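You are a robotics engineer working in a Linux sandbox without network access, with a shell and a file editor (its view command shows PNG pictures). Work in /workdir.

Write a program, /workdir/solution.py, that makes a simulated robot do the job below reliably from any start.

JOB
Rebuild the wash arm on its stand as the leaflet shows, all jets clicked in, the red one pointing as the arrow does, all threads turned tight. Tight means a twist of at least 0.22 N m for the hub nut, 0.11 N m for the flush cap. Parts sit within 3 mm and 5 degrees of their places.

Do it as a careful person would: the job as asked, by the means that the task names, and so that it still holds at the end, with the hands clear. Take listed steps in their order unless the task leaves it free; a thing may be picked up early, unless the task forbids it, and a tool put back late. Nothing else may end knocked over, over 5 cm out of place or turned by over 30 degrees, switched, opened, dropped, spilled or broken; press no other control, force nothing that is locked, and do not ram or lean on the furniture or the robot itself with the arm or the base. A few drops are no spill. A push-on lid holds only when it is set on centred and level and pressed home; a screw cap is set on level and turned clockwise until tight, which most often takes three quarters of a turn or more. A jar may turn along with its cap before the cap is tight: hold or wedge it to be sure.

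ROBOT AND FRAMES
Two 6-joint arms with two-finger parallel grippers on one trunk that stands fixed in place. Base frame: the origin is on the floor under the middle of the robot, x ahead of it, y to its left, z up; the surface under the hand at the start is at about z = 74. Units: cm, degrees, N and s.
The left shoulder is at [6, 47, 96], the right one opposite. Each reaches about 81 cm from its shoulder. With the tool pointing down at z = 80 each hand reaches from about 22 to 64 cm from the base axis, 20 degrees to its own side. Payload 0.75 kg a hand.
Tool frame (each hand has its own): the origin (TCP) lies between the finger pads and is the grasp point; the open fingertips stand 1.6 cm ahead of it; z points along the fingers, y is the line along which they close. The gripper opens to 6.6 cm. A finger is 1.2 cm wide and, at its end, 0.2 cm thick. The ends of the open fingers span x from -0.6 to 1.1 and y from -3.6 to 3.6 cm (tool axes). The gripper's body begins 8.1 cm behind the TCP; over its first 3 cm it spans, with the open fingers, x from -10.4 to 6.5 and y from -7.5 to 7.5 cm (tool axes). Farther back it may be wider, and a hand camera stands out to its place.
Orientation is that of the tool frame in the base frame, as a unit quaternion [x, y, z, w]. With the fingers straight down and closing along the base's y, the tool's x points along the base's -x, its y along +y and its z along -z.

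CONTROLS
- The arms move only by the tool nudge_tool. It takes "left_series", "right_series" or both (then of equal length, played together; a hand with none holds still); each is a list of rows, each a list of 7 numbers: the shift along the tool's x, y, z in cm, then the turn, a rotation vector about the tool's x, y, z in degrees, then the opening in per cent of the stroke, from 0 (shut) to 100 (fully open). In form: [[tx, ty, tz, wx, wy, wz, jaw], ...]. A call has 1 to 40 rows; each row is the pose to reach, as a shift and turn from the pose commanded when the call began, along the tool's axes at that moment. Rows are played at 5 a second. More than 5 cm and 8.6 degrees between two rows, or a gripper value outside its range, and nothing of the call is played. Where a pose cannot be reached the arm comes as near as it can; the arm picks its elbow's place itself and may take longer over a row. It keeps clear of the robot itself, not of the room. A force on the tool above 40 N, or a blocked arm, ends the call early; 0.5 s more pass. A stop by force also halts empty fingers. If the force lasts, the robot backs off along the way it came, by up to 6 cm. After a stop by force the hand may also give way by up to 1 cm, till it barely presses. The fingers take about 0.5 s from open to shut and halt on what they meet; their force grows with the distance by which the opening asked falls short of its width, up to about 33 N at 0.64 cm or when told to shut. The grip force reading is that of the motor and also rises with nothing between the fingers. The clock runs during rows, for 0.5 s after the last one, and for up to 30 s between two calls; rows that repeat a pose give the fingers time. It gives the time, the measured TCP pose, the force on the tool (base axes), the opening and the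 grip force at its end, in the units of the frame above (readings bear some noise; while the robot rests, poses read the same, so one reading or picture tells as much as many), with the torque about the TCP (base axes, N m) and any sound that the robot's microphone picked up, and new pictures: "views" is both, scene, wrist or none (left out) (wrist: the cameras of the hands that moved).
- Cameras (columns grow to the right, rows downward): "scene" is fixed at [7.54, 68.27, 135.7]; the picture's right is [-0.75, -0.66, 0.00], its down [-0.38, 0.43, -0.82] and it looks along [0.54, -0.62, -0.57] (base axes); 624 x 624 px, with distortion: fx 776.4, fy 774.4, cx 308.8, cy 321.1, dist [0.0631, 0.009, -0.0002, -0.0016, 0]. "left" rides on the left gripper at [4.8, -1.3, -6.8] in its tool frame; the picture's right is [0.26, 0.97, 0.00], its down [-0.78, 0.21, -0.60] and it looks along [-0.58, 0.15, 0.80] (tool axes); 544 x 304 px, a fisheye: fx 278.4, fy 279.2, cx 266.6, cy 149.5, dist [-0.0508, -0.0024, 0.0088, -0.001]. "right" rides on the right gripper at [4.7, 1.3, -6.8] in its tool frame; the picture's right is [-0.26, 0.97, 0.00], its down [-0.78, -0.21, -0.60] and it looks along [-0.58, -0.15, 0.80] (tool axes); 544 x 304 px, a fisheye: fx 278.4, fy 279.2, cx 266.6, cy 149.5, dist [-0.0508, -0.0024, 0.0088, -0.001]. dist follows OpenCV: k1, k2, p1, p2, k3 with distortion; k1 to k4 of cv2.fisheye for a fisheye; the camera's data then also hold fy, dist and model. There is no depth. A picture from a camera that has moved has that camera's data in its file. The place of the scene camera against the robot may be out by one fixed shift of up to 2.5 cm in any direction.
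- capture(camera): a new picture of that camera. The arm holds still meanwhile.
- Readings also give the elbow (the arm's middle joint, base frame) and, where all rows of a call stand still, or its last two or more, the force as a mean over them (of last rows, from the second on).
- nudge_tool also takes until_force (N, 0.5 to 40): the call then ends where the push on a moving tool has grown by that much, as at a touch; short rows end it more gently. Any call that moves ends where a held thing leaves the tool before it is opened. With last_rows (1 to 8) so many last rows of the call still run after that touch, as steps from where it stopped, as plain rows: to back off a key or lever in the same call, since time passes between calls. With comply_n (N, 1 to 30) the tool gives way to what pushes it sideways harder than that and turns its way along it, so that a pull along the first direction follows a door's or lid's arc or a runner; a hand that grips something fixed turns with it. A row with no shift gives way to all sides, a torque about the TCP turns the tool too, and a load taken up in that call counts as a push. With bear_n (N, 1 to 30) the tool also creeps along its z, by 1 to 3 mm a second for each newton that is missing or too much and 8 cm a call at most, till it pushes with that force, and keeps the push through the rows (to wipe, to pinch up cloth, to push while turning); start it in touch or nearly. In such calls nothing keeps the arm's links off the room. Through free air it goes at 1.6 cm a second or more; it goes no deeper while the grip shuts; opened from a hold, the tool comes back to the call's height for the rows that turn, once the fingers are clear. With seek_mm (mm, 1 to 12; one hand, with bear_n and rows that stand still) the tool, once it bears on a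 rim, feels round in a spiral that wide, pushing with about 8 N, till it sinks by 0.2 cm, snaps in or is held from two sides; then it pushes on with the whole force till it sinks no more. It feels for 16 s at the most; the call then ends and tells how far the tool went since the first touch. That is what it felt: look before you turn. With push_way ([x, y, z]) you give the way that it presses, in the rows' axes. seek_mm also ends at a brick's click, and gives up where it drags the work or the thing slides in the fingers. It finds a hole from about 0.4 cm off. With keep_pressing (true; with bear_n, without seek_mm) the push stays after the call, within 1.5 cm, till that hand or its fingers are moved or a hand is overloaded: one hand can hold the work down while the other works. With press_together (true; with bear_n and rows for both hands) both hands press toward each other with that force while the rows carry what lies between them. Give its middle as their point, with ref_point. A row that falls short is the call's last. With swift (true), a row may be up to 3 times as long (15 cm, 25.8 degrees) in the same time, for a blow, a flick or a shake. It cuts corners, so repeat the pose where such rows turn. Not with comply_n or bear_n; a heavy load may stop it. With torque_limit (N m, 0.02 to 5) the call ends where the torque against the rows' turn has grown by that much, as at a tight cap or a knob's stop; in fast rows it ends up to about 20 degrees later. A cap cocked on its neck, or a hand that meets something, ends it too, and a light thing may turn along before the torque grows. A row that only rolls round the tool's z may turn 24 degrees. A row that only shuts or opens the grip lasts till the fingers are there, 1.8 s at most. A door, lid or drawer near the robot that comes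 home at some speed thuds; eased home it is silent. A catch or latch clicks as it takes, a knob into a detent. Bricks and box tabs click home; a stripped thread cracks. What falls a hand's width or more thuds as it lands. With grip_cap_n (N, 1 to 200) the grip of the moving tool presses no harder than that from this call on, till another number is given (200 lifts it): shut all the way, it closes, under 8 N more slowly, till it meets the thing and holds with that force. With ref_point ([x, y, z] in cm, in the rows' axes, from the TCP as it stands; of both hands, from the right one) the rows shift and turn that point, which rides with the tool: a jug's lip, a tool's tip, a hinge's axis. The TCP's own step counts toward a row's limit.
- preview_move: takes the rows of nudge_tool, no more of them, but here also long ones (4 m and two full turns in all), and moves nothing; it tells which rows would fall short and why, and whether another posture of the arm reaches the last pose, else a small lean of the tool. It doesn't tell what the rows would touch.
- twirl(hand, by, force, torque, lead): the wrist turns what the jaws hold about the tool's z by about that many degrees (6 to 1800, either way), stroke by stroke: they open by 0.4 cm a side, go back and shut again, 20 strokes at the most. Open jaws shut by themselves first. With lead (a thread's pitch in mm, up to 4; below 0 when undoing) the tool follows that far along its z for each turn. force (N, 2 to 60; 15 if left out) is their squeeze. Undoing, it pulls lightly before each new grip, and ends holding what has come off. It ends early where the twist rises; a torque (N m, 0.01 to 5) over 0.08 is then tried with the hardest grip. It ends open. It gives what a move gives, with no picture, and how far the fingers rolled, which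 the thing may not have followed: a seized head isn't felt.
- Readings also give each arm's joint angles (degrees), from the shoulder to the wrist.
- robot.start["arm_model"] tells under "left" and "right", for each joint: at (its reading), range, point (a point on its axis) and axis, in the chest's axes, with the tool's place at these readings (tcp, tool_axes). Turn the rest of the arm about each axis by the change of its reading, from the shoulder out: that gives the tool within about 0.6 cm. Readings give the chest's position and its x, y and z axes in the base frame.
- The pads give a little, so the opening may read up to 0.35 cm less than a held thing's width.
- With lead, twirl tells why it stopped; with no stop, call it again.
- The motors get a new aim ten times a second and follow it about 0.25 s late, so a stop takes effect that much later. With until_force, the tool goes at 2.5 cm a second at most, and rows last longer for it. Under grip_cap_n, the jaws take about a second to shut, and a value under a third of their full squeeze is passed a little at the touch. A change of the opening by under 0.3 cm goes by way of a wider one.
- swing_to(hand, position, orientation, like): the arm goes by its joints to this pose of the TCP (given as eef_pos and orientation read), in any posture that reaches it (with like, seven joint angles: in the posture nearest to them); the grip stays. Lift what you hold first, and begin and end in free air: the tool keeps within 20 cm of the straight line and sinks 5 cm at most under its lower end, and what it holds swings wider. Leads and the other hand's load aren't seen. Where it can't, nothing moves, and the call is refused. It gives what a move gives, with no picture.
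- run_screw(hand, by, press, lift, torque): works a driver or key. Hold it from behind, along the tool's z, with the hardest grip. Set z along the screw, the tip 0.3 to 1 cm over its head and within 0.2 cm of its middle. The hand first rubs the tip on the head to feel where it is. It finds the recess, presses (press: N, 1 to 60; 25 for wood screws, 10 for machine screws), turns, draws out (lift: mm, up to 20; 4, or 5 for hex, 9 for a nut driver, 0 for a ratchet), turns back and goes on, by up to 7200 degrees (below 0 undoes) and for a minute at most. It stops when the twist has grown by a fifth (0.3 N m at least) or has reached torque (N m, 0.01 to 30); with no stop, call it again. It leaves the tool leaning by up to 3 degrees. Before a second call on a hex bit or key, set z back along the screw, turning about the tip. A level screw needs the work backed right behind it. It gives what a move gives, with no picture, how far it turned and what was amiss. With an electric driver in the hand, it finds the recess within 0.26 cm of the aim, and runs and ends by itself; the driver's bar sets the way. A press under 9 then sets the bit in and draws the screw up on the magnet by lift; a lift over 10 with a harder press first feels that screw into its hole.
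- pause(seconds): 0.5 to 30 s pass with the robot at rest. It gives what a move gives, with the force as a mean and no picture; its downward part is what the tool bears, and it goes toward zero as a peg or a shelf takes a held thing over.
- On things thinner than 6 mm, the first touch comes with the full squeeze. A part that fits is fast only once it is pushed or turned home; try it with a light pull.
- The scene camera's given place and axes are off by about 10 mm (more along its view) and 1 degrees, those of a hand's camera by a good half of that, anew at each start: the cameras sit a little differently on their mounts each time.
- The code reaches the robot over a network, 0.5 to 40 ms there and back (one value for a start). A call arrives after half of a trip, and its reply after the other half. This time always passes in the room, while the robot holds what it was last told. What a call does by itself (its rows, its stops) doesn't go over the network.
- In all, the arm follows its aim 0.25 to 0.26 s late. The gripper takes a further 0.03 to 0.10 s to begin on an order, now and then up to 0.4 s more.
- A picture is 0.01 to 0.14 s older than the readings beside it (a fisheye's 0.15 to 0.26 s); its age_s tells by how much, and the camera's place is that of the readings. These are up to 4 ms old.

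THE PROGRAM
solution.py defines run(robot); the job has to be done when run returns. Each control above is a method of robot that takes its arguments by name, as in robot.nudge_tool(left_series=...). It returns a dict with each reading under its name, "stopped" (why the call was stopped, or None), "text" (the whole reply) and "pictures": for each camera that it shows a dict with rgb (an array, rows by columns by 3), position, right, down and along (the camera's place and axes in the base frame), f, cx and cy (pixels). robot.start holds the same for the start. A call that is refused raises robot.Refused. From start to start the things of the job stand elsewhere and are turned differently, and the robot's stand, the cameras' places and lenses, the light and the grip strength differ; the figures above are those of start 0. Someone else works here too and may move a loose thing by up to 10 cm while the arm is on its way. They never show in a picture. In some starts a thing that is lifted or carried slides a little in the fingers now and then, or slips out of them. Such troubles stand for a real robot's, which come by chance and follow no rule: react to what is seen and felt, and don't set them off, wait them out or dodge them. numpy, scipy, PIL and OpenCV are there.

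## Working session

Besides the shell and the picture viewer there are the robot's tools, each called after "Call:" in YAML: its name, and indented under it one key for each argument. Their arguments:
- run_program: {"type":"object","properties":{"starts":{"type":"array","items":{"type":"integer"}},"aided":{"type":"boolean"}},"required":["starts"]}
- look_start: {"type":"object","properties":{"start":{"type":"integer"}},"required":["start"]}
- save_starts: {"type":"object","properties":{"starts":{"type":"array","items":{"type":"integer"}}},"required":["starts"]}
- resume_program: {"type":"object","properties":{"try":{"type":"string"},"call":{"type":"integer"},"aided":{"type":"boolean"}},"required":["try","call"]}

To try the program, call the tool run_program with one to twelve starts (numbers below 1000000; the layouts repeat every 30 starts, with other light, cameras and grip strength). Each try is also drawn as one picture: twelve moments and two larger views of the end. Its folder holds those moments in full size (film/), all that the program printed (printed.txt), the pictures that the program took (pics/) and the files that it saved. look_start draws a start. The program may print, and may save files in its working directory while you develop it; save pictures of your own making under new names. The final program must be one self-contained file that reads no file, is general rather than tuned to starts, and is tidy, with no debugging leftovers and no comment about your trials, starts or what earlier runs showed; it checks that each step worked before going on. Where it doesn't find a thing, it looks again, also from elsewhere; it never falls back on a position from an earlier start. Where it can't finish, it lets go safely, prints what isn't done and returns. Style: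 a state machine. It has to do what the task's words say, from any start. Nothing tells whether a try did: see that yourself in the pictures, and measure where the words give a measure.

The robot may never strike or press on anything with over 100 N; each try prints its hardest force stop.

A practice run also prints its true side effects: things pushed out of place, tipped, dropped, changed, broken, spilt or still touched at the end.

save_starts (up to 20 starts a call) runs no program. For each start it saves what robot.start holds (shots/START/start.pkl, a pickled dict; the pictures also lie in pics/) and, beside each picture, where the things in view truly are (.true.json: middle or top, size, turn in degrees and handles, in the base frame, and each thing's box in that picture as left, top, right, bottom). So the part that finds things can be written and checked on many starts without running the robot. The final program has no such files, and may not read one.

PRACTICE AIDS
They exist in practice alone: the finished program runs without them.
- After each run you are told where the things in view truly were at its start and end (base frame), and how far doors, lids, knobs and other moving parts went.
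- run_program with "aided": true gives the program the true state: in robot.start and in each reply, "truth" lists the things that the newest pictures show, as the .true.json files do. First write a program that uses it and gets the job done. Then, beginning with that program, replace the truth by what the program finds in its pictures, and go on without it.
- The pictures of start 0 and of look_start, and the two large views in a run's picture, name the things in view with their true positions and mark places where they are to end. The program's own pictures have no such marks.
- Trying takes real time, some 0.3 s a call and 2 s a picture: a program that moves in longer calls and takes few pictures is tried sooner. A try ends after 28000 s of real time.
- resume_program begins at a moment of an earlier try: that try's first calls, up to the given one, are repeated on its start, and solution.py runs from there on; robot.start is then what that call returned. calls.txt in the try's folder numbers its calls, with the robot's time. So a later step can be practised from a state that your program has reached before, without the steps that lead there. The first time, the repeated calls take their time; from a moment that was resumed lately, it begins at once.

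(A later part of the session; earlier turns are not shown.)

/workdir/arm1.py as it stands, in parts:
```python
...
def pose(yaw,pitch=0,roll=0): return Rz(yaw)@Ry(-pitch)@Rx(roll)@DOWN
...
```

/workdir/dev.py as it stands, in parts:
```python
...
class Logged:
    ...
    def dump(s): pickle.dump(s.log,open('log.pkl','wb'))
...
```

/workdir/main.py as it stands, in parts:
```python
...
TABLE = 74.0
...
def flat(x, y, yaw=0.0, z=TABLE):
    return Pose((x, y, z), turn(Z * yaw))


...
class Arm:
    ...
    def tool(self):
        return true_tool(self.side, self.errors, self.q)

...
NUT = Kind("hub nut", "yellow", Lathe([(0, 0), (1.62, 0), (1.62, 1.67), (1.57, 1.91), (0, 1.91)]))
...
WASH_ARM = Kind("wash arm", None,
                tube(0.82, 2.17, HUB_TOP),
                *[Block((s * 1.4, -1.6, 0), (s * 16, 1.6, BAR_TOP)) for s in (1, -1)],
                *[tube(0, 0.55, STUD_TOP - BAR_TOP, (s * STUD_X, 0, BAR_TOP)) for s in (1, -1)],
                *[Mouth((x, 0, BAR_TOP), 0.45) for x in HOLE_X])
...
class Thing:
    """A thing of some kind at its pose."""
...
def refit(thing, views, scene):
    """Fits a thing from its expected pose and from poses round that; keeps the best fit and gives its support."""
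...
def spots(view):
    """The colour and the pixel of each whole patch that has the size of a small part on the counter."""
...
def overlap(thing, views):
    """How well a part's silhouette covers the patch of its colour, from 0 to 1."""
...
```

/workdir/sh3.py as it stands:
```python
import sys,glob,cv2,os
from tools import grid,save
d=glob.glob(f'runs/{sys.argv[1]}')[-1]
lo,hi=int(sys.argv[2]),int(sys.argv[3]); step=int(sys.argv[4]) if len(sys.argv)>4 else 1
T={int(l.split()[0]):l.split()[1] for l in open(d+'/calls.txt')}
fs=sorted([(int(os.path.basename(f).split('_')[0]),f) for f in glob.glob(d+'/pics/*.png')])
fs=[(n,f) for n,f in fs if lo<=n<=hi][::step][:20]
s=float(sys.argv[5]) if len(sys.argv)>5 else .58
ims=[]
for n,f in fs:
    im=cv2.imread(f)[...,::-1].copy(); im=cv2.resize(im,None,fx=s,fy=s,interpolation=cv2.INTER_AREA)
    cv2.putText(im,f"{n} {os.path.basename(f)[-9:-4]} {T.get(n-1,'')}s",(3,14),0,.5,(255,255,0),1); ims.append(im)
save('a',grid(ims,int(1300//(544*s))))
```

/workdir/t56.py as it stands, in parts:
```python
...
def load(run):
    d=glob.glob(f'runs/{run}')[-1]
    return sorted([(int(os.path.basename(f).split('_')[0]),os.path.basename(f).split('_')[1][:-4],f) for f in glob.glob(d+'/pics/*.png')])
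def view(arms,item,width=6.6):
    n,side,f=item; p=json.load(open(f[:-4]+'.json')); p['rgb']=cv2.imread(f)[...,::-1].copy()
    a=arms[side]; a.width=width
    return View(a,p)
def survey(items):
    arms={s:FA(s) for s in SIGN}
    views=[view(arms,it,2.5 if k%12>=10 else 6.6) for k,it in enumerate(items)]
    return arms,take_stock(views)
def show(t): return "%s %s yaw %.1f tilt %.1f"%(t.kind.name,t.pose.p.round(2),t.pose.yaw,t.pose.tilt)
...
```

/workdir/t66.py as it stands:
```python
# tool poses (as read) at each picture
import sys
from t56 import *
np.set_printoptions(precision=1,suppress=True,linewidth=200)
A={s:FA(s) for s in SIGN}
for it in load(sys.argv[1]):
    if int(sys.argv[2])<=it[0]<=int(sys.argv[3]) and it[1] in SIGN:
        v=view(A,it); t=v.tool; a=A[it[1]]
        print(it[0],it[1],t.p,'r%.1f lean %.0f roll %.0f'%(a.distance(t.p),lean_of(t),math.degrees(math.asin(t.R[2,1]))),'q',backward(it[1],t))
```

View /workdir/v/a.png

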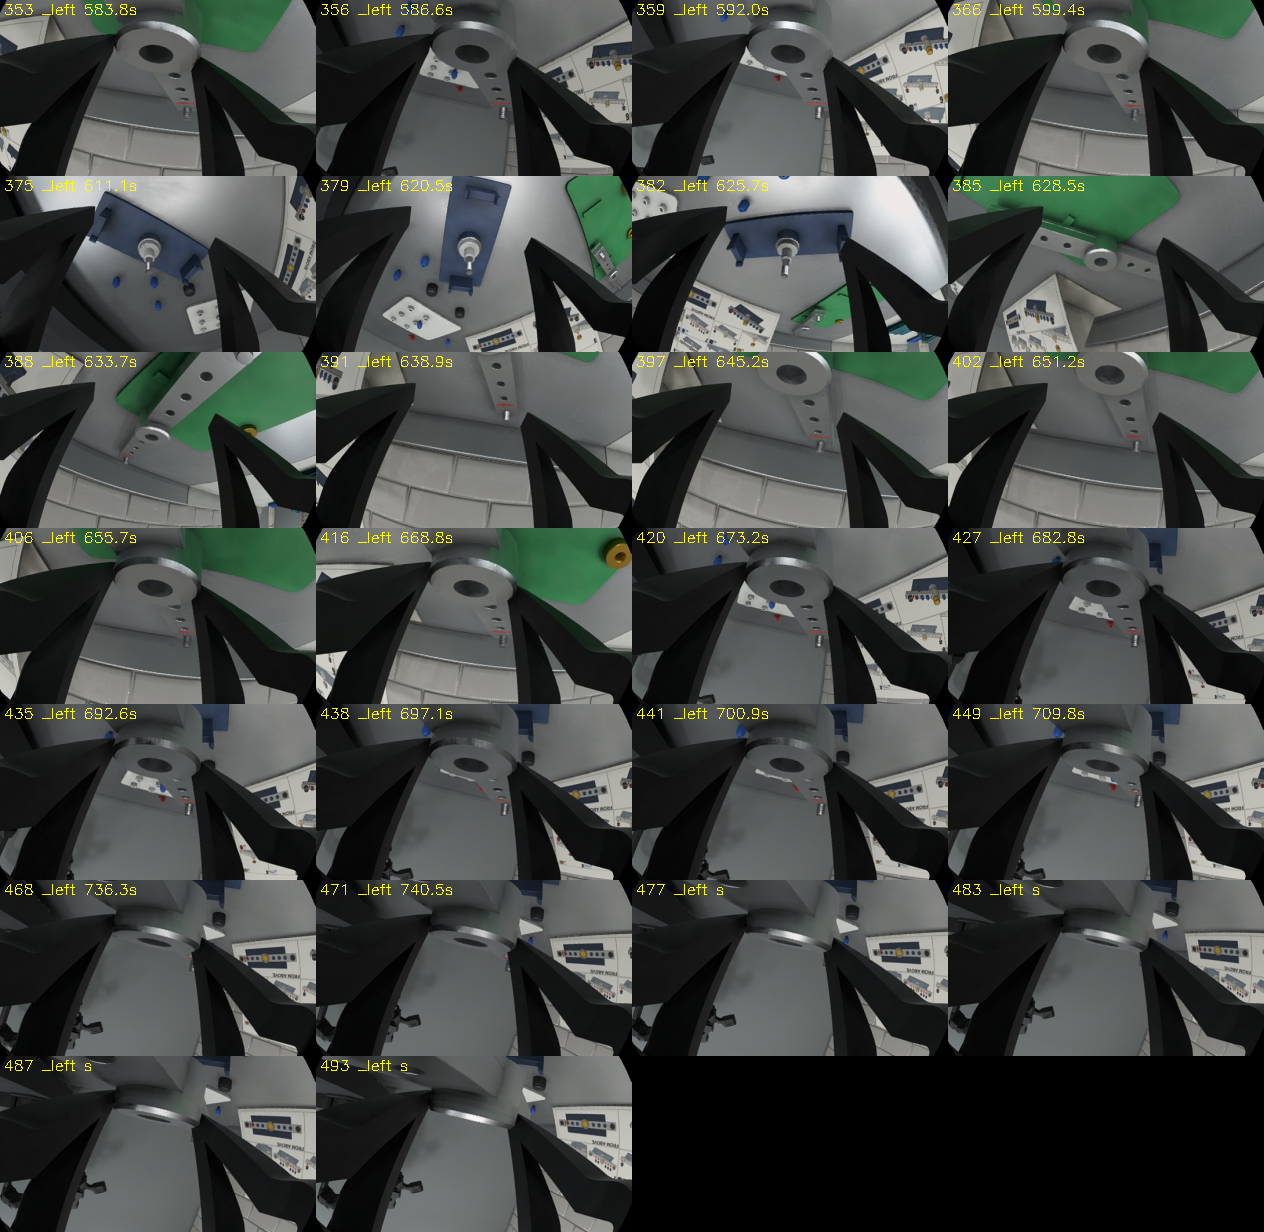

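```bash
cd /workdir; ls runs/042_start317/pics/*.png | xargs -n1 basename | sort -n | tr '\n' ' ' | sed 's/.png//g' | cut -c500-; python3 t66.py '042*317' 300 900 | cut -c1-110
```

```text
left 240_left 243_left 249_left 256_left 260_left 265_left 269_left 272_left 275_left 283_left 290_left 295_left 299_left 303_left 306_left 311_left 322_right 327_right 331_right 334_right 339_right 345_right 556_right 560_right 564_left 570_left 573_left 577_left 583_left 586_left 589_left 595_left 598_left 602_left 608_left 611_left 615_right 621_right 625_right 629_left 635_left 638_left 642_left 645_left 
303 left [67.5 20.3 76.4] r67.0 lean 29 roll 2 q [-25.6  62.9  47.9  10.7  41.  155.2]
306 left [67.4 20.3 79.6] r67.0 lean 30 roll 2 q [-25.6  59.4  48.4  10.2  43.9 156. ]
311 left [43.  -2.2 79.1] r61.6 lean 31 roll 0 q [ -47.6   49.4   70.2  -28.9   37.3 -126.9]
322 right [43.  -4.4 82.8] r56.4 lean 2 roll -0 q [ 49.   53.8  48.2  -0.2  79.9 159.1]
327 right [43.3 -4.6 78. ] r56.4 lean 2 roll -1 q [ 48.8  57.8  49.7  -0.3  74.6 158.9]
331 right [43.3 -4.6 76.1] r56.4 lean 2 roll -0 q [ 48.8  59.   50.9  -0.3  71.6 159. ]
334 right [43.2 -4.7 79.2] r56.3 lean 2 roll -0 q [ 48.8  56.   50.8  -0.3  74.9 159. ]
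339 right [30.8 -4.6 89.6] r49.2 lean 2 roll 0 q [  60.2   30.1   78.3   -1.2   70.2 -155.1]
345 right [30.7 -4.6 85.6] r49.1 lean 2 roll 0 q [  60.2   32.7   81.8   -1.1   64.  -155.6]
556 right [26.4 -4.  91.3] r47.6 lean 1 roll -1 q [64.7 27.7 78.9 -0.2 74.5 49.1]
560 right [31.2 -9.1 91.4] r45.5 lean 1 roll 1 q [ 56.4  23.8  85.   -0.3  72.4 -48.8]
564 left [30.9 -3.7 90.9] r56.5 lean 4 roll -4 q [-62.5  48.2  43.3  -4.   88.  -35.3]
570 left [30.9  1.4 89.9] r51.9 lean 3 roll -1 q [-60.2  35.9  67.4  -3.3  75.8  51.3]
573 left [25.6 -2.9 90. ] r53.6 lean 3 roll -3 q [-67.4  40.   60.1  -3.2  79.2 -45.6]
577 left [30.1 -3.3 90.7] r55.8 lean 3 roll 2 q [-64.3  43.8  51.7  -0.5  82.  131.9]
583 left [30.9  1.5 90.1] r51.8 lean 3 roll -1 q [-60.1  35.7  67.6  -3.3  76.   51.7]
586 left [25.6 -3.  90.3] r53.7 lean 3 roll -3 q [-67.4  40.   59.4  -3.2  80.  -45.9]
589 left [30.8 -3.1 90.9] r55.9 lean 3 roll -3 q [-63.4  43.4  52.   -0.7  81.4 -66.7]
595 left [30.9  1.5 90.5] r51.9 lean 3 roll -1 q [-60.   35.5  67.   -3.4  76.5  51.5]
598 left [25.5 -3.  90.5] r53.7 lean 3 roll -3 q [-67.5  39.8  59.4  -3.2  79.9 -46.1]
602 left [30.7 -3.7 91.1] r56.4 lean 4 roll -2 q [-63.5  44.5  49.7  -1.7  82.3  -7. ]
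608 left [31.   1.5 90.3] r51.9 lean 3 roll -1 q [-60.   35.6  67.3  -3.4  76.1  51.5]
611 left [25.8 -3.1 90.4] r53.8 lean 3 roll -3 q [-67.3  39.9  59.3  -3.2  79.7 -45.8]
615 right [30.7 -3.7 91.1] r49.8 lean 4 roll -0 q [ 61.9  32.3  71.6  -4.3  77.2 -72.9]
621 right [26.3 -4.  90.3] r47.5 lean 2 roll -2 q [65.  28.4 79.7 -0.8 73.4 49.7]
625 right [31.1 -8.9 90.4] r45.6 lean 1 roll 1 q [ 56.9  24.6  85.9  -0.6  70.8 -48.5]
629 left [30.2 -3.6 91.4] r56.1 lean 3 roll 2 q [-63.6  45.4  47.3  -2.3  85.7 103. ]
635 left [30.1 -4.  86.5] r56.4 lean 3 roll 1 q [-63.7  49.4  49.4  -2.7  80.8 102.1]
638 left [30.4 -4.1 86.5] r56.6 lean 3 roll 1 q [-63.6  50.4  47.5  -2.7  82.1 102. ]
642 left [30.5 -4.3 84.5] r56.9 lean 5 roll 4 q [-62.8  49.4  53.2  -5.   74.9 103.5]
645 left [30.2 -3.6 85.8] r56.1 lean 5 roll 1 q [-62.8  49.4  50.8  -4.8  80.1 103.3]
```

View /workdir/runs/042_start317/film.png

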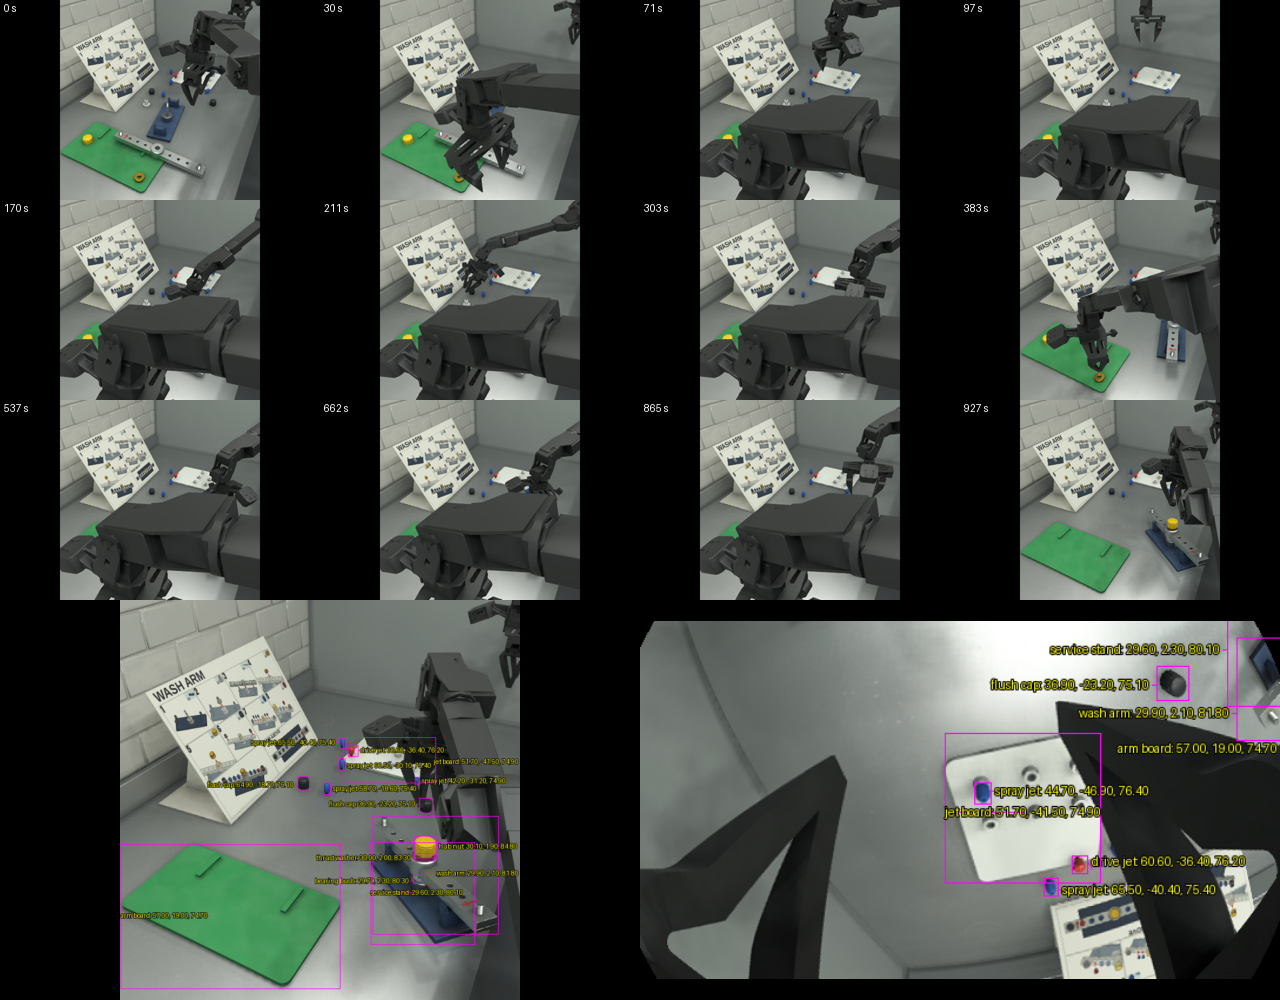

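```bash
cd /workdir; python3 sh3.py '042*317' 339 640 1 .58; awk '$1>=305 && $1<=530 {printf "%s:%s%s ", $1,$2,($4=="nudge_tool"?"":substr($4,1,1))}' runs/042_start317/calls.txt; sed -n 164,196p src/d_shapes.py
```

```text
305:518.4p 306:518.4c 307:519.8 308:521.3 309:522.2 310:524.1 311:524.9 312:525.6 313:526.3 314:527.1 315:527.9 316:528.6 317:529.3 318:530.0 319:530.8 320:531.5 321:532.2 322:532.9 323:533.8 324:534.5 325:535.2 326:535.9 327:536.7 328:537.4 329:538.1 330:539.0 331:539.8 332:540.5 333:541.2 334:541.9 335:542.7 336:543.4 337:544.1 338:544.8 339:545.6 340:546.3 341:547.0 342:547.7 343:548.5 344:549.4 345:550.1 346:550.9 347:551.7 348:552.4 349:553.1 350:553.8 351:554.6 352:555.3 353:556.0 354:556.9 355:557.7 356:558.4 357:559.1 358:559.8 359:560.7 360:561.4 361:562.1 362:562.8 363:563.6 364:564.3 365:565.0 366:565.7 367:566.5 368:567.2 369:567.9 370:568.6 371:569.4 372:570.1 373:570.9 374:571.6 375:572.4 376:573.1 377:573.8 378:574.7 379:575.5 380:576.3 381:577.0 382:577.7 383:578.5 384:579.2 385:579.9 386:580.6 387:581.4 388:582.1 389:582.8 390:583.5 391:584.3 392:585.0 393:585.7 394:586.4 395:587.2 396:587.9 397:588.6 398:589.3 399:590.1 400:590.8 401:591.5 402:592.2 403:593.1 404:593.8 405:594.5 406:595.2 407:596.0 408:596.7 409:597.4 410:598.1 411:598.9 412:599.6 413:600.4 414:601.1 415:601.9 416:602.6 417:603.3 418:604.0 419:605.0 420:606.3 421:614.8 422:616.2 423:617.5 424:628.2 425:629.2 426:630.9 427:639.5 428:640.2 429:641.5 430:648.2 431:649.0 432:649.7 433:650.4 434:651.1 435:652.0 436:652.7 437:653.4 438:654.1 439:654.9 440:655.6 441:656.3 442:657.0 443:657.8 444:658.5 445:659.2 446:659.9 447:660.9 448:661.7 449:662.4 450:663.1 451:663.9 452:664.6 453:665.3 454:666.1 455:666.9 456:667.6 457:668.3 458:669.0 459:669.8 460:670.7 461:671.4 462:672.1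 463:672.9 464:673.6 465:674.3 466:675.0 467:675.8 468:676.5 469:677.2 470:678.0 471:678.8 472:679.5 473:680.2 474:681.0 475:681.7 476:682.4 477:683.1 478:684.0 479:684.9 480:685.7 481:686.4 482:687.2 483:687.9 484:688.6 485:689.4 486:690.2 487:690.9 488:691.6 489:692.4 490:693.3 491:694.0 492:694.7 493:695.5 494:696.2 495:696.9 496:697.6 497:698.4 498:699.1 499:699.8 500:700.6 501:701.5 502:702.9 503:711.4 504:712.8 505:714.1 506:715.0 507:716.4 508:718.7 509:727.2 510:728.2p 511:728.2c 512:733.0 513:734.0p 514:734.0c 515:742.2 516:746.5 517:747.5p 518:747.6c 519:748.6 520:749.9 521:752.0 522:757.1 523:758.2p 524:758.2c 525:762.8 526:763.8p 527:763.8c 528:773.2 529:774.2p 530:774.2c BOARD_TOP, STEM = 0.63, 0.77

JET = Kind("spray jet", "blue",
           Lathe([(0, 0), (0.4, 0), (0.4, STEM), (0.77, STEM), (0.77, 2.01), (0.38, 2.74), (0, 2.74)]))
DRIVE_JET = Kind("drive jet", "red",
                 Lathe([(0, 0), (0.4, 0), (0.4, STEM), (0.77, STEM), (0.77, 2.06), (0.39, 2.36), (0, 2.36)]),
                 tube(0, 0.3, 1.62, Z * 1.87, turn(X * 70) @ Z))
CAP = Kind("flush cap", "dark", Lathe([(0, 0), (1.31, 0), (1.31, 1.56), (1.19, 2.05), (0, 2.05)]))
HALO = Kind("halo", None, tube(0, 1.56, 2.2, -0.1 * Z))    # round a held cap, its edge would be taken for the stud's
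NUT = Kind("hub nut", "yellow", Lathe([(0, 0), (1.62, 0), (1.62, 1.67), (1.57, 1.91), (0, 1.91)]))
WASHER = Kind("thrust washer", "yellow", tube(0.6, 1.52, 0.73))
BUSH = Kind("bearing bush", None,
            Lathe([(0.48, 0), (1.58, 0), (1.58, 0.82), (0.78, 0.82), (0.78, 2.91), (0.48, 2.91)]))
WASH_ARM = Kind("wash arm", None,
                tube(0.82, 2.17, HUB_TOP),
                *[Block((s * 1.4, -1.6, 0), (s * 16, 1.6, BAR_TOP)) for s in (1, -1)],
                *[tube(0, 0.55, STUD_TOP - BAR_TOP, (s * STUD_X, 0, BAR_TOP)) for s in (1, -1)],
                *[Mouth((x, 0, BAR_TOP), 0.45) for x in HOLE_X])
STAND = Kind("stand", "navy",
             Block((-10.98, -4.46, 0), (10.98, 4.46, PLATE_TOP)),
             tube(0, 1.96, COLLAR_TOP - PLATE_TOP, Z * PLATE_TOP),
             tube(0, 0.46, SPINDLE_TOP - COLLAR_TOP, Z * COLLAR_TOP),
             *[Block((s * 8.46, -2.28, PLATE_TOP), (s * 9.59, 2.28, CRADLE_TOP)) for s in (1, -1)],
             *[Block((s * 8.46, t * 1.73, CRADLE_TOP), (s * 9.59, t * 2.28, LUG_TOP))
               for s in (1, -1) for t in (1, -1)])
ARM_BOARD = Kind("arm board", "green",
                 Block((-16.5, -9, 0), (16.5, 9, BOARD_TOP), 1.5),
                 *[Block((s * 8.57, -7.97, BOARD_TOP), (s * 9.43, -2.05, 1.16)) for s in (1, -1)])
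JET_BOARD = Kind("jet board", None,
                 Block((-10.5, -9, 0), (10.5, 9, BOARD_TOP), 1.5),
                 *[tube(0.5, 0.86, 1.06, (x, y, BOARD_TOP)) for x in (-7, -1.5) for y in (-5.5, 0, 5.5)])
BOARDS = (ARM_BOARD, JET_BOARD)
PARTS = (JET, DRIVE_JET, CAP, NUT, WASHER, BUSH)
```

View /workdir/v/a.png

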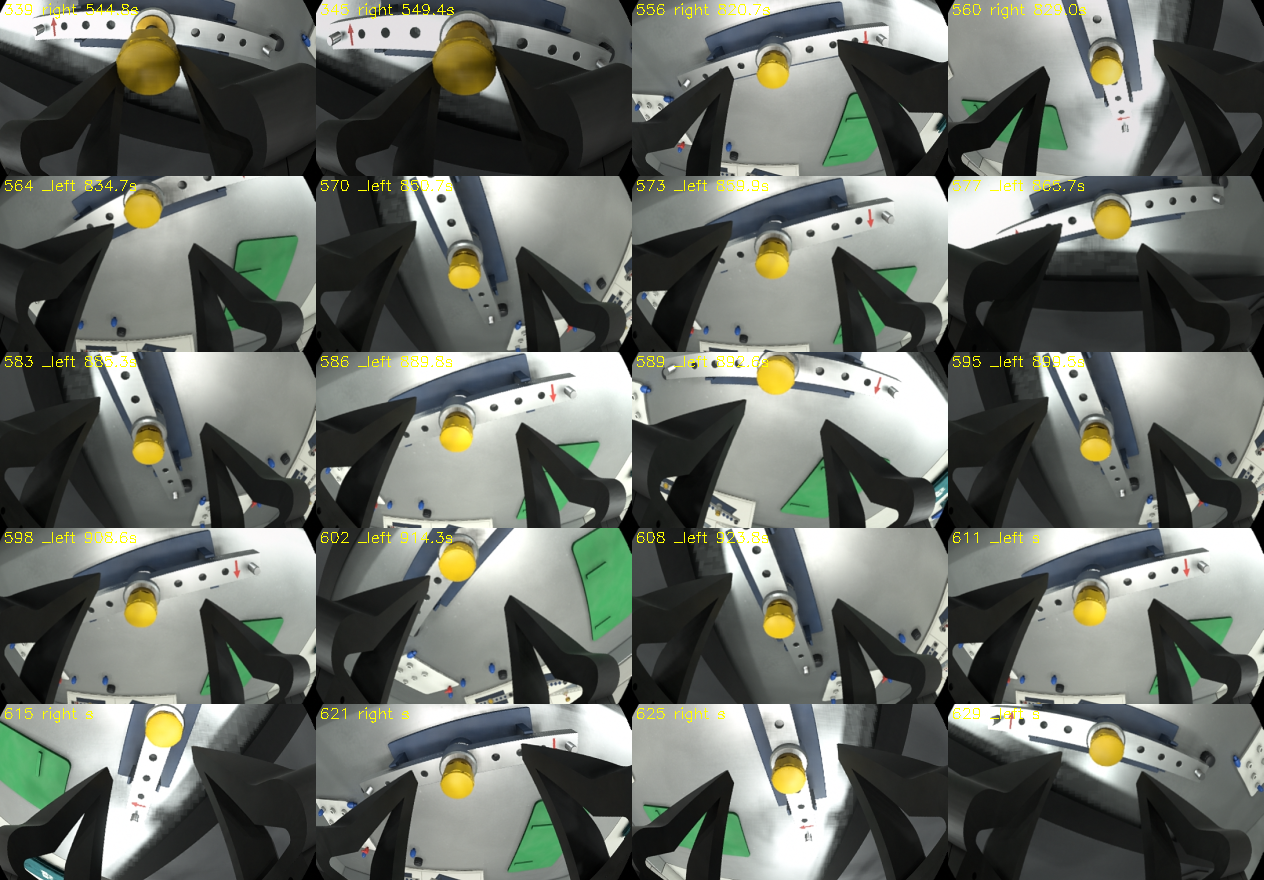

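```bash
cd /workdir; export OMP_NUM_THREADS=1 OPENBLAS_NUM_THREADS=1; cat > t67.py <<'E'
from t56 import *
np.set_printoptions(precision=2,suppress=True,linewidth=200)
L=[i for i in load('042*317') if i[0]>0]
arms,things=survey(L[:24])
pickle.dump(({s:(a.errors,a.expected,a.sureness,a.greys) for s,a in arms.items()},[(t.kind.name,t.pose.p,t.pose.R) for t in things]),open('s317.pkl','wb'))
print('TABLE',TABLE)
def V(ns,w=6.6): return [view(arms,i,w) for i in L if i[0] in ns]
for ns,w in (((283,290,295),6.6),((339,345),3.1),((556,560),6.6),((570,573),6.6),((583,586),6.6),((621,625),6.6)):
    vs=V(ns,w)
    best=[]
    for dx,dy in ((0,0),(1,0),(-1,0),(0,1),(0,-1)):
        st=Thing(WASH_ARM,flat(30.7+dx,-4+dy,100,TABLE+4.18),(.6,.6,.1,.3,.3,8)); best.append((refit(st,vs,[]),st))
    sc,st=max(best,key=lambda b:b[0]); print(ns,'%.2f'%sc,show(st),'tool',vs[-1].tool.p)
    if ns[0]>500:
        for h in (0,1):
            n=Thing(NUT,st.pose+Z*(7.85-4.18+h),(.1,.1,.4,1.5,1.5,6)); sc=refit(n,vs,[st]); print('    ',h,'%.2f'%sc,show(n),'h %.2f'%(n.pose.p[2]-TABLE),'ov %.2f'%overlap(n,vs))
E
time python3 t67.py; grep -n "def overlap" -A16 src/*.py | cut -d- -f3- ; grep -n "def merit" -A14 src/*.py | cut -d- -f3-
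```

```text
TABLE 74.0
(283, 290, 295) 0.22 wash arm [31.54 -3.   78.28] yaw 100.2 tilt 0.3 tool [67.45 20.63 82.55]
(339, 345) 0.28 wash arm [29.78 -3.24 78.1 ] yaw 100.8 tilt 0.6 tool [30.52 -3.58 85.6 ]
(556, 560) 0.26 wash arm [29.88 -4.1  77.98] yaw 100.5 tilt 0.1 tool [31.19 -8.14 91.32]
     0 0.32 hub nut [29.97 -4.29 81.26] yaw 100.5 tilt 2.9 h 7.26 ov 0.64
     1 0.37 hub nut [30.04 -4.11 82.87] yaw 99.6 tilt 2.4 h 8.87 ov 0.74
(570, 573) 0.23 wash arm [29.9  -4.23 78.06] yaw 100.4 tilt 0.5 tool [26.12 -2.56 89.39]
     0 0.25 hub nut [29.99 -4.34 81.54] yaw 100.5 tilt 1.8 h 7.54 ov 0.67
     1 0.31 hub nut [29.99 -4.05 82.86] yaw 100.4 tilt 2.0 h 8.86 ov 0.73
(583, 586) 0.22 wash arm [29.81 -4.22 78.05] yaw 100.6 tilt 0.7 tool [26.15 -2.57 89.78]
     0 0.28 hub nut [29.95 -4.31 81.54] yaw 100.6 tilt 3.4 h 7.54 ov 0.66
     1 0.32 hub nut [29.97 -4.04 82.9 ] yaw 103.0 tilt 2.5 h 8.90 ov 0.73
(621, 625) 0.25 wash arm [29.87 -4.08 77.92] yaw 100.8 tilt 0.1 tool [31.   -7.97 90.27]
     0 0.29 hub nut [30.15 -4.13 82.07] yaw 101.1 tilt 2.2 h 8.07 ov 0.75
     1 0.34 hub nut [29.91 -4.06 82.99] yaw 101.9 tilt 0.5 h 8.99 ov 0.71
src/f_find.py:99:def overlap(thing, views):
    """How well a part's silhouette covers the patch of its colour, from 0 to 1."""
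    both, either = 0.0, 60.0
    for view in views:
        if thing.shows_in(view):
            hulls = silhouette(thing, view)
            scale = view.lens.f[0] / norm(thing.middle - view.eye.p)
            low = np.maximum(np.vstack(hulls).min(0) - scale, 0).astype(int)
            high = (np.vstack(hulls).max(0) + scale).astype(int)
            mask, free = (image[low[1]:high[1], low[0]:high[0]] for image in (view.mask(thing.kind.colour), view.free))
            shape = np.zeros(mask.shape, np.uint8)
            for hull in hulls:
                fill_hull(shape, hull - low)
            both += (mask * shape * free).sum() * 150 / scale ** 2
            either += (np.maximum(mask * grow(shape, round(0.4 * scale)), shape) * free).sum() * 150 / scale ** 2
    return both / either

src/f_find.py:128:def merit(thing, views, scene):
    """How well a thing's pose explains the pictures; one that sinks into the counter counts less."""
    score = support(thing, views, scene)
    if thing.kind.colour and thing.kind in PARTS:
        score = (score + overlap(thing, views)) / 2
    return score - 0.2 * max(0.0, TABLE - 0.2 - thing.cloud[:, 2].min())


def likeliest(tries, views, scene):
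    """The best of some poses of a part, or its standing upright on the counter or a board."""
    best = best_of(tries, lambda thing: merit(thing, views, scene))[0]
    for level in TABLE + np.array([0, BOARD_TOP]):
        if abs(best.middle[2] - best.kind.middle[2] - level) < 0.35:
            yaw = max(tries, key=lambda thing: thing.score + (thing.axis[2] > 0.9)).pose.yaw
            upright = fit(Thing(best.kind, flat(*best.middle[:2], yaw, level), LEVEL), views, (3, 2, 1.5), scene)
real	0m45.055s
user	0m45.251s
sys	0m0.747s
```

```bash
cd /workdir; python3 t66.py '042*322' 560 900 | cut -c1-110; python3 sh3.py '042*322' 640 900 1 .58; tail -50 runs/042_start322/calls.txt | awk '{printf "%s:%s%s ", $1,$2,($4=="nudge_tool"?"":substr($4,1,1))}'
```

```text
637 left [37.8  1.8 91.3] r55.3 lean 4 roll -0 q [-53.5  46.4  45.9  -3.6  89.3 112.1]
642 right [ 31.  -23.4  83. ] r34.4 lean 2 roll -2 q [ 44.3  12.7 121.7  -2.2  44.1 -50.6]
647 right [ 30.7 -23.   78.2] r34.4 lean 2 roll -2 q [ 45.   20.1 122.9  -2.6  35.8 -49.9]
651 right [ 30.7 -23.   76.4] r34.4 lean 2 roll -2 q [ 44.9  23.1 123.   -2.3  32.6 -50.4]
654 right [ 30.8 -23.1  80.1] r34.4 lean 2 roll -2 q [ 44.7  16.9 122.8  -2.2  38.5 -50.3]
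658 right [26.6 -8.3 88.3] r43.9 lean 5 roll -0 q [ 64.1  21.9  94.8  -5.3  62.5 -98.3]
665 right [26.5 -8.1 84.5] r44.0 lean 2 roll 1 q [  63.    26.1   95.9   -2.2   58.1 -101. ]
689 right [27.1 -7.9 88.1] r44.5 lean 3 roll -1 q [62.6 22.3 94.3 -2.6 61.3 21.7]
696 right [ 71.3 -37.3  78.4] r66.1 lean 37 roll -2 q [ 10.4  54.5  63.7 -14.7  26.5  18.7]
702 right [ 63.5 -28.6  86.1] r60.4 lean 15 roll -1 q [ 21.9  54.7  41.  -13.2  77.3  60.5]
706 right [ 64.3 -44.3  82.9] r58.3 lean 10 roll -2 q [  0.5  50.3  55.2   6.8  67.5 -55.3]
709 right [ 61.9 -25.5  83.6] r59.9 lean 27 roll -0 q [ 29.3  52.5  53.4 -28.   67.2  79.4]
712 right [ 61.1 -36.7  88.5] r56.1 lean 3 roll -3 q [11.7 47.7 48.7 -3.1 83.4  3.8]
715 right [ 62.2 -46.6  92.1] r56.2 lean 3 roll -2 q [  1.5  47.1  43.   -3.2  89.4 -56.2]
718 right [ 63.7 -36.7  83.2] r58.7 lean 14 roll -1 q [ 14.3  51.   53.9 -13.2  68.5  60.1]
721 right [ 63.  -48.5  84.8] r57.0 lean 3 roll -2 q [ -0.4  52.2  47.2  -3.1  80.4 -47.9]
724 right [ 68.4 -43.7  82.1] r62.5 lean 21 roll 2 q [   6.4   52.3   54.9  -12.9   54.6 -150. ]
730 right [ 68.6 -44.   78.1] r62.7 lean 22 roll 2 q [   6.1   56.    56.   -14.1   49.4 -148.6]
734 right [ 68.6 -43.9  76.3] r62.6 lean 22 roll 2 q [   6.1   57.9   55.8  -14.1   47.9 -148.7]
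738 right [ 68.6 -43.9  79.6] r62.6 lean 22 roll 2 q [   6.2   54.8   55.2  -13.5   51.8 -149.6]
741 right [29.1 10.9 79.3] r62.3 lean 23 roll 2 q [  72.2   54.1   57.5  -16.4   50.2 -142.6]
747 right [29.2 11.2 80.1] r62.7 lean 24 roll 3 q [  72.6   54.5   55.5  -17.7   52.1 -141.6]
753 right [29.2 10.7 79.7] r62.2 lean 24 roll 3 q [  72.7   53.4   58.5  -18.7   49.9 -141.2]
759 right [29.1 11.2 79.8] r62.6 lean 24 roll 3 q [  72.7   54.2   56.7  -17.9   50.7 -141.5]
765 right [29.3 10.9 79.6] r62.4 lean 24 roll 3 q [  72.4   54.    57.4  -17.9   50.4 -142. ]
772 right [29.  11.2 79.8] r62.5 lean 24 roll 3 q [  72.8   53.8   57.6  -18.3   49.9 -141.4]
778 right [29.2 10.9 80. ] r62.3 lean 24 roll 3 q [  72.6   53.2   58.4  -18.4   49.7 -140.9]
784 right [29.2 11.  79.7] r62.4 lean 24 roll 3 q [  72.5   54.2   56.8  -17.6   51.1 -141.7]
790 right [29.3 11.3 80. ] r62.8 lean 24 roll 3 q [  72.5   54.2   56.4  -17.8   50.5 -142.2]
692:1103.0 693:1104.0p 694:1104.0c 695:1105.5 696:1106.5 697:1111.0 698:1113.3 699:1114.3p 700:1114.3c 701:1115.8 702:1116.8 703:1121.3 704:1123.5 705:1124.6p 706:1124.6c 707:1126.3 708:1127.2 709:1131.8 710:1134.2 711:1135.3p 712:1135.3c 713:1136.8 714:1137.7 715:1142.3 716:1144.5 717:1145.5p 718:1145.6c 719:1147.0 720:1148.0 721:1152.5 722:1154.8 723:1155.8p 724:1155.9c 725:1157.5 726:1158.5 727:1163.0 728:1165.2 729:1166.3p 730:1166.3c 731:1168.0 732:1169.0 733:1173.6 734:1176.0 735:1177.1p 736:1177.1c 737:1179.0 738:1180.5 739:1181.3 740:1182.6 741:1185.3 
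```

View /workdir/v/a.png

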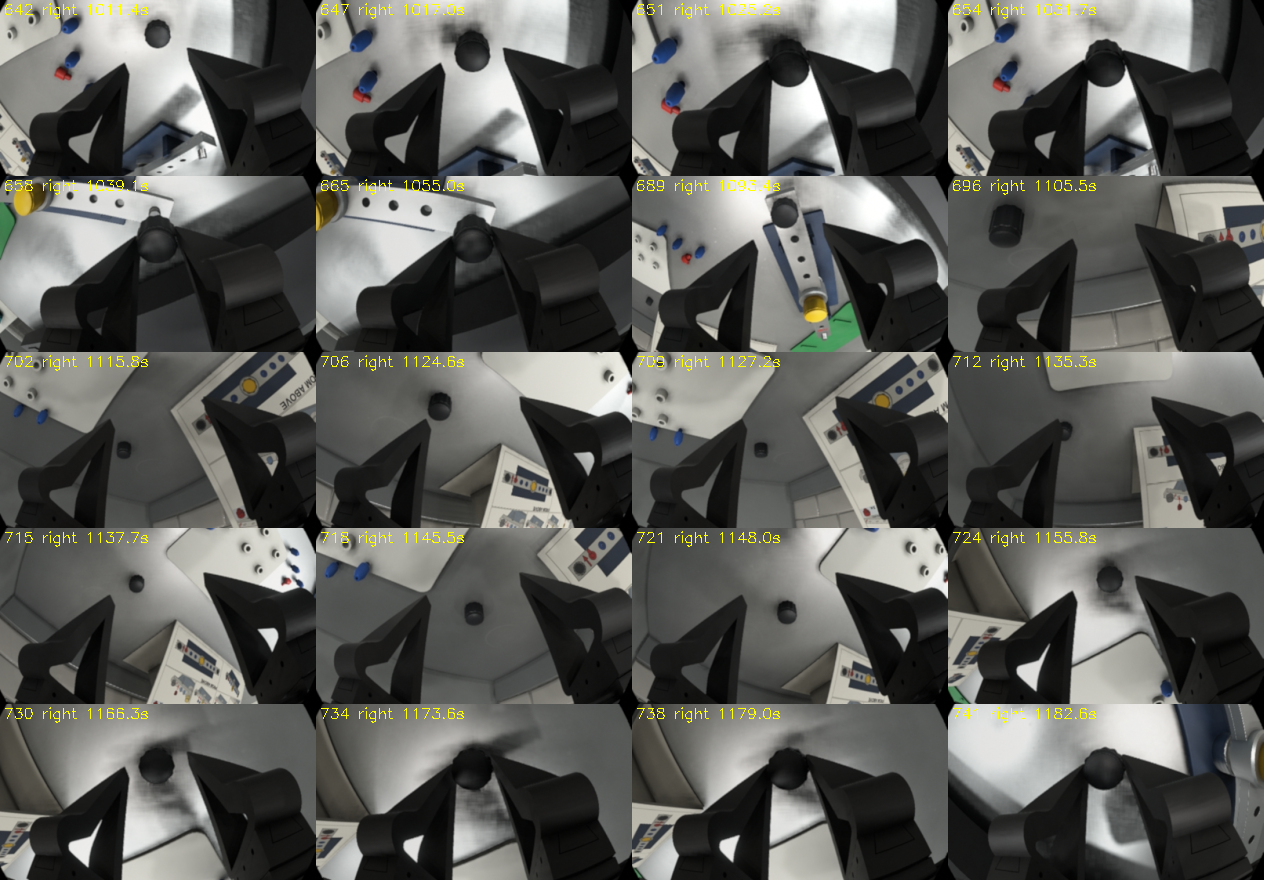

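```bash
cd /workdir; export OMP_NUM_THREADS=1 OPENBLAS_NUM_THREADS=1
cat > t68.py <<'E'
import pickle,glob,sys,re,numpy as np
for d in sorted(glob.glob('runs/03[5689]_start*')):
    try: log=pickle.load(open(d+'/log.pkl','rb'))
    except Exception: continue
    for i,(name,k,r) in enumerate(log):
        if k.get('torque_limit') and r['stopped']:
            side='left' if 'left_series' in k else 'right'; T=[r[side+'_wrist_torque'][2]]; q0=r[side+'_joint angles'][6]; j=i+1
            while log[j][0]=='nudge_tool' and len(log[j][1].get(side+'_series',[]))==1: T.append(log[j][2][side+'_wrist_torque'][2]); j+=1
            print(d[9:],'w%.1f'%r[side+'_gripper_width'],'n',len(T)-1,'deg %.0f'%(log[j-1][2][side+'_joint angles'][6]-q0),' '.join('%.0f'%(100*t) for t in T[:24]),'.. %.0f'%(100*T[-1]))
    del log
E
python3 t68.py > t68.out; wc -l t68.out; awk '{print $2,$4}' t68.out | sort -k1,1 -k2,2n | uniq -c | awk '{printf "%s n%s x%s; ",$2,$3,$1}'; echo; sort -k4,4nr t68.out | head -24; sort -k4,4nr t68.out | awk 'NR%9==0 && NR>24'
```

```text
135 t68.out
w2.5 n1 x7; w2.5 n2 x19; w2.5 n3 x7; w2.5 n5 x3; w2.5 n6 x3; w2.5 n7 x4; w2.5 n9 x1; w2.5 n13 x3; w2.5 n14 x2; w2.5 n15 x1; w2.5 n16 x1; w2.5 n19 x1; w2.5 n22 x2; w2.5 n33 x1; w2.5 n151 x1; w2.5 n159 x1; w2.6 n2 x8; w2.6 n3 x1; w2.6 n4 x1; w2.6 n5 x2; w2.6 n6 x3; w2.6 n7 x2; w2.6 n9 x2; w2.6 n10 x1; w2.6 n11 x1; w2.6 n12 x2; w2.6 n13 x2; w2.6 n17 x1; w2.6 n27 x1; w3.0 n7 x1; w3.1 n2 x1; w3.1 n5 x2; w3.1 n6 x2; w3.1 n7 x2; w3.1 n8 x1; w3.1 n9 x2; w3.1 n11 x1; w3.1 n23 x1; w3.1 n87 x1; w3.1 n99 x1; w3.1 n107 x1; w3.1 n109 x1; w3.2 n2 x3; w3.2 n3 x1; w3.2 n4 x2; w3.2 n7 x2; w3.2 n8 x1; w3.2 n9 x2; w3.2 n10 x3; w3.2 n11 x5; w3.2 n15 x1; w3.2 n16 x2; w3.2 n19 x1; w3.2 n33 x1; w3.2 n97 x1; w3.2 n106 x1; w3.3 n3 x1; w3.3 n7 x1;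 w3.3 n9 x1; w3.3 n14 x1; w3.3 n15 x1; w3.3 n17 x1; w3.3 n21 x1; w3.3 n90 x1; 
start223 w2.5 n 159 deg -292 -13 -2 14 6 10 9 13 9 12 14 12 14 14 12 11 15 13 13 14 7 4 8 11 9 .. -2
start166 w2.5 n 151 deg 315 -1 6 7 7 8 7 7 -3 8 7 -3 13 -3 6 2 13 2 2 9 -1 0 -1 3 1 .. 4
start220 w3.1 n 109 deg 316 -8 -1 5 7 5 12 1 3 3 1 7 2 1 12 9 0 5 4 9 6 6 10 8 9 .. 3
start196 w3.1 n 107 deg 308 -8 5 13 10 8 4 4 -1 7 14 6 6 4 5 6 7 5 5 11 8 9 7 5 6 .. 12
start174 w3.2 n 106 deg -301 -5 7 2 1 5 4 4 12 2 9 3 12 1 13 4 0 3 4 13 4 2 -2 6 5 .. 15
start228 w3.1 n 99 deg 275 -3 6 12 3 6 3 6 9 7 4 10 7 5 9 7 15 5 8 6 11 9 8 13 4 .. 11
start200 w3.2 n 97 deg -279 -6 5 4 5 1 5 4 5 2 1 2 3 1 1 0 4 1 2 4 -1 8 6 4 2 .. 3
start158 w3.3 n 90 deg -263 -7 8 3 7 7 8 5 9 7 7 7 6 5 4 6 8 3 6 8 7 8 6 8 3 .. 8
start169 w3.1 n 87 deg 248 -8 7 9 8 8 5 11 3 2 7 6 13 3 4 9 10 1 9 11 14 6 11 1 7 .. 15
start166 w2.5 n 33 deg -72 -8 0 2 2 3 1 1 4 13 1 2 2 7 3 4 12 -1 -1 1 0 6 -1 14 6 .. 0
start215 w3.2 n 33 deg -94 -5 6 3 7 3 4 8 3 3 8 4 3 0 10 9 6 8 9 7 10 10 7 10 9 .. 3
start154 w2.6 n 27 deg -30 -15 16 19 18 14 25 21 24 23 24 24 27 23 22 24 27 27 22 23 23 21 16 13 12 .. 28
start198 w3.1 n 23 deg 63 -4 8 12 12 13 11 12 12 14 11 9 12 5 7 6 8 10 3 10 7 6 8 10 6 .. 6
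start174 w2.5 n 22 deg -24 -18 18 15 19 17 19 21 20 24 20 24 16 8 16 21 23 26 25 21 25 25 21 29 .. 29
start215 w2.5 n 22 deg 25 -9 9 16 13 11 14 18 17 19 22 22 21 19 24 22 22 20 22 20 23 24 25 31 .. 31
start209 w3.3 n 21 deg -39 -11 9 8 13 14 17 19 18 28 26 16 24 13 7 24 25 29 38 33 38 40 47 .. 47
start166 w3.2 n 19 deg 29 -7 12 14 18 19 25 30 32 20 24 12 20 26 32 32 38 41 38 39 45 .. 45
start169 w2.5 n 19 deg 20 -14 16 9 21 20 20 20 20 17 21 19 21 21 17 21 22 24 19 23 28 .. 28
start153 w3.3 n 17 deg -25 -20 20 28 33 29 35 31 29 30 22 17 21 7 13 41 24 41 46 .. 46
start212 w2.6 n 17 deg -20 -25 18 20 20 16 14 10 11 8 6 17 18 19 21 22 24 27 36 .. 36
start158 w3.2 n 16 deg -24 -13 14 2 15 18 23 22 28 26 28 29 33 37 37 39 40 48 .. 48
start167 w3.2 n 16 deg 22 -14 12 16 26 26 27 20 18 28 30 33 33 36 36 37 41 44 .. 44
start228 w2.5 n 16 deg 17 -26 15 9 6 19 20 20 22 19 24 22 20 22 22 26 24 29 .. 29
start155 w2.5 n 15 deg 16 -15 11 21 17 24 17 22 21 16 22 18 24 24 26 22 28 .. 28
start155 w2.5 n 14 deg 13 -18 19 21 22 17 23 21 23 24 23 25 24 21 27 36 .. 36
start191 w2.6 n 12 deg -11 -18 21 22 21 23 24 26 21 25 22 25 26 29 .. 29
start181 w3.2 n 10 deg 11 -13 23 29 28 26 33 29 33 40 35 45 .. 45
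start202 w2.5 n 9 deg -8 -20 23 19 23 20 23 21 21 19 32 .. 32
start191 w3.2 n 7 deg -6 -14 28 32 32 35 39 38 42 .. 42
start159 w2.6 n 6 deg 4 -25 15 27 24 22 26 29 .. 29
start165 w2.5 n 5 deg 4 -20 17 16 26 16 39 .. 39
start177 w2.5 n 3 deg 2 -28 13 19 33 .. 33
start150 w2.5 n 2 deg 0 -19 20 41 .. 41
start169 w3.2 n 2 deg 0 -44 5 46 .. 46
start187 w2.5 n 2 deg -0 -7 25 41 .. 41
start215 w2.5 n 2 deg 0 -27 25 31 .. 31
start212 w2.5 n 1 deg 0 4 29 .. 29
```

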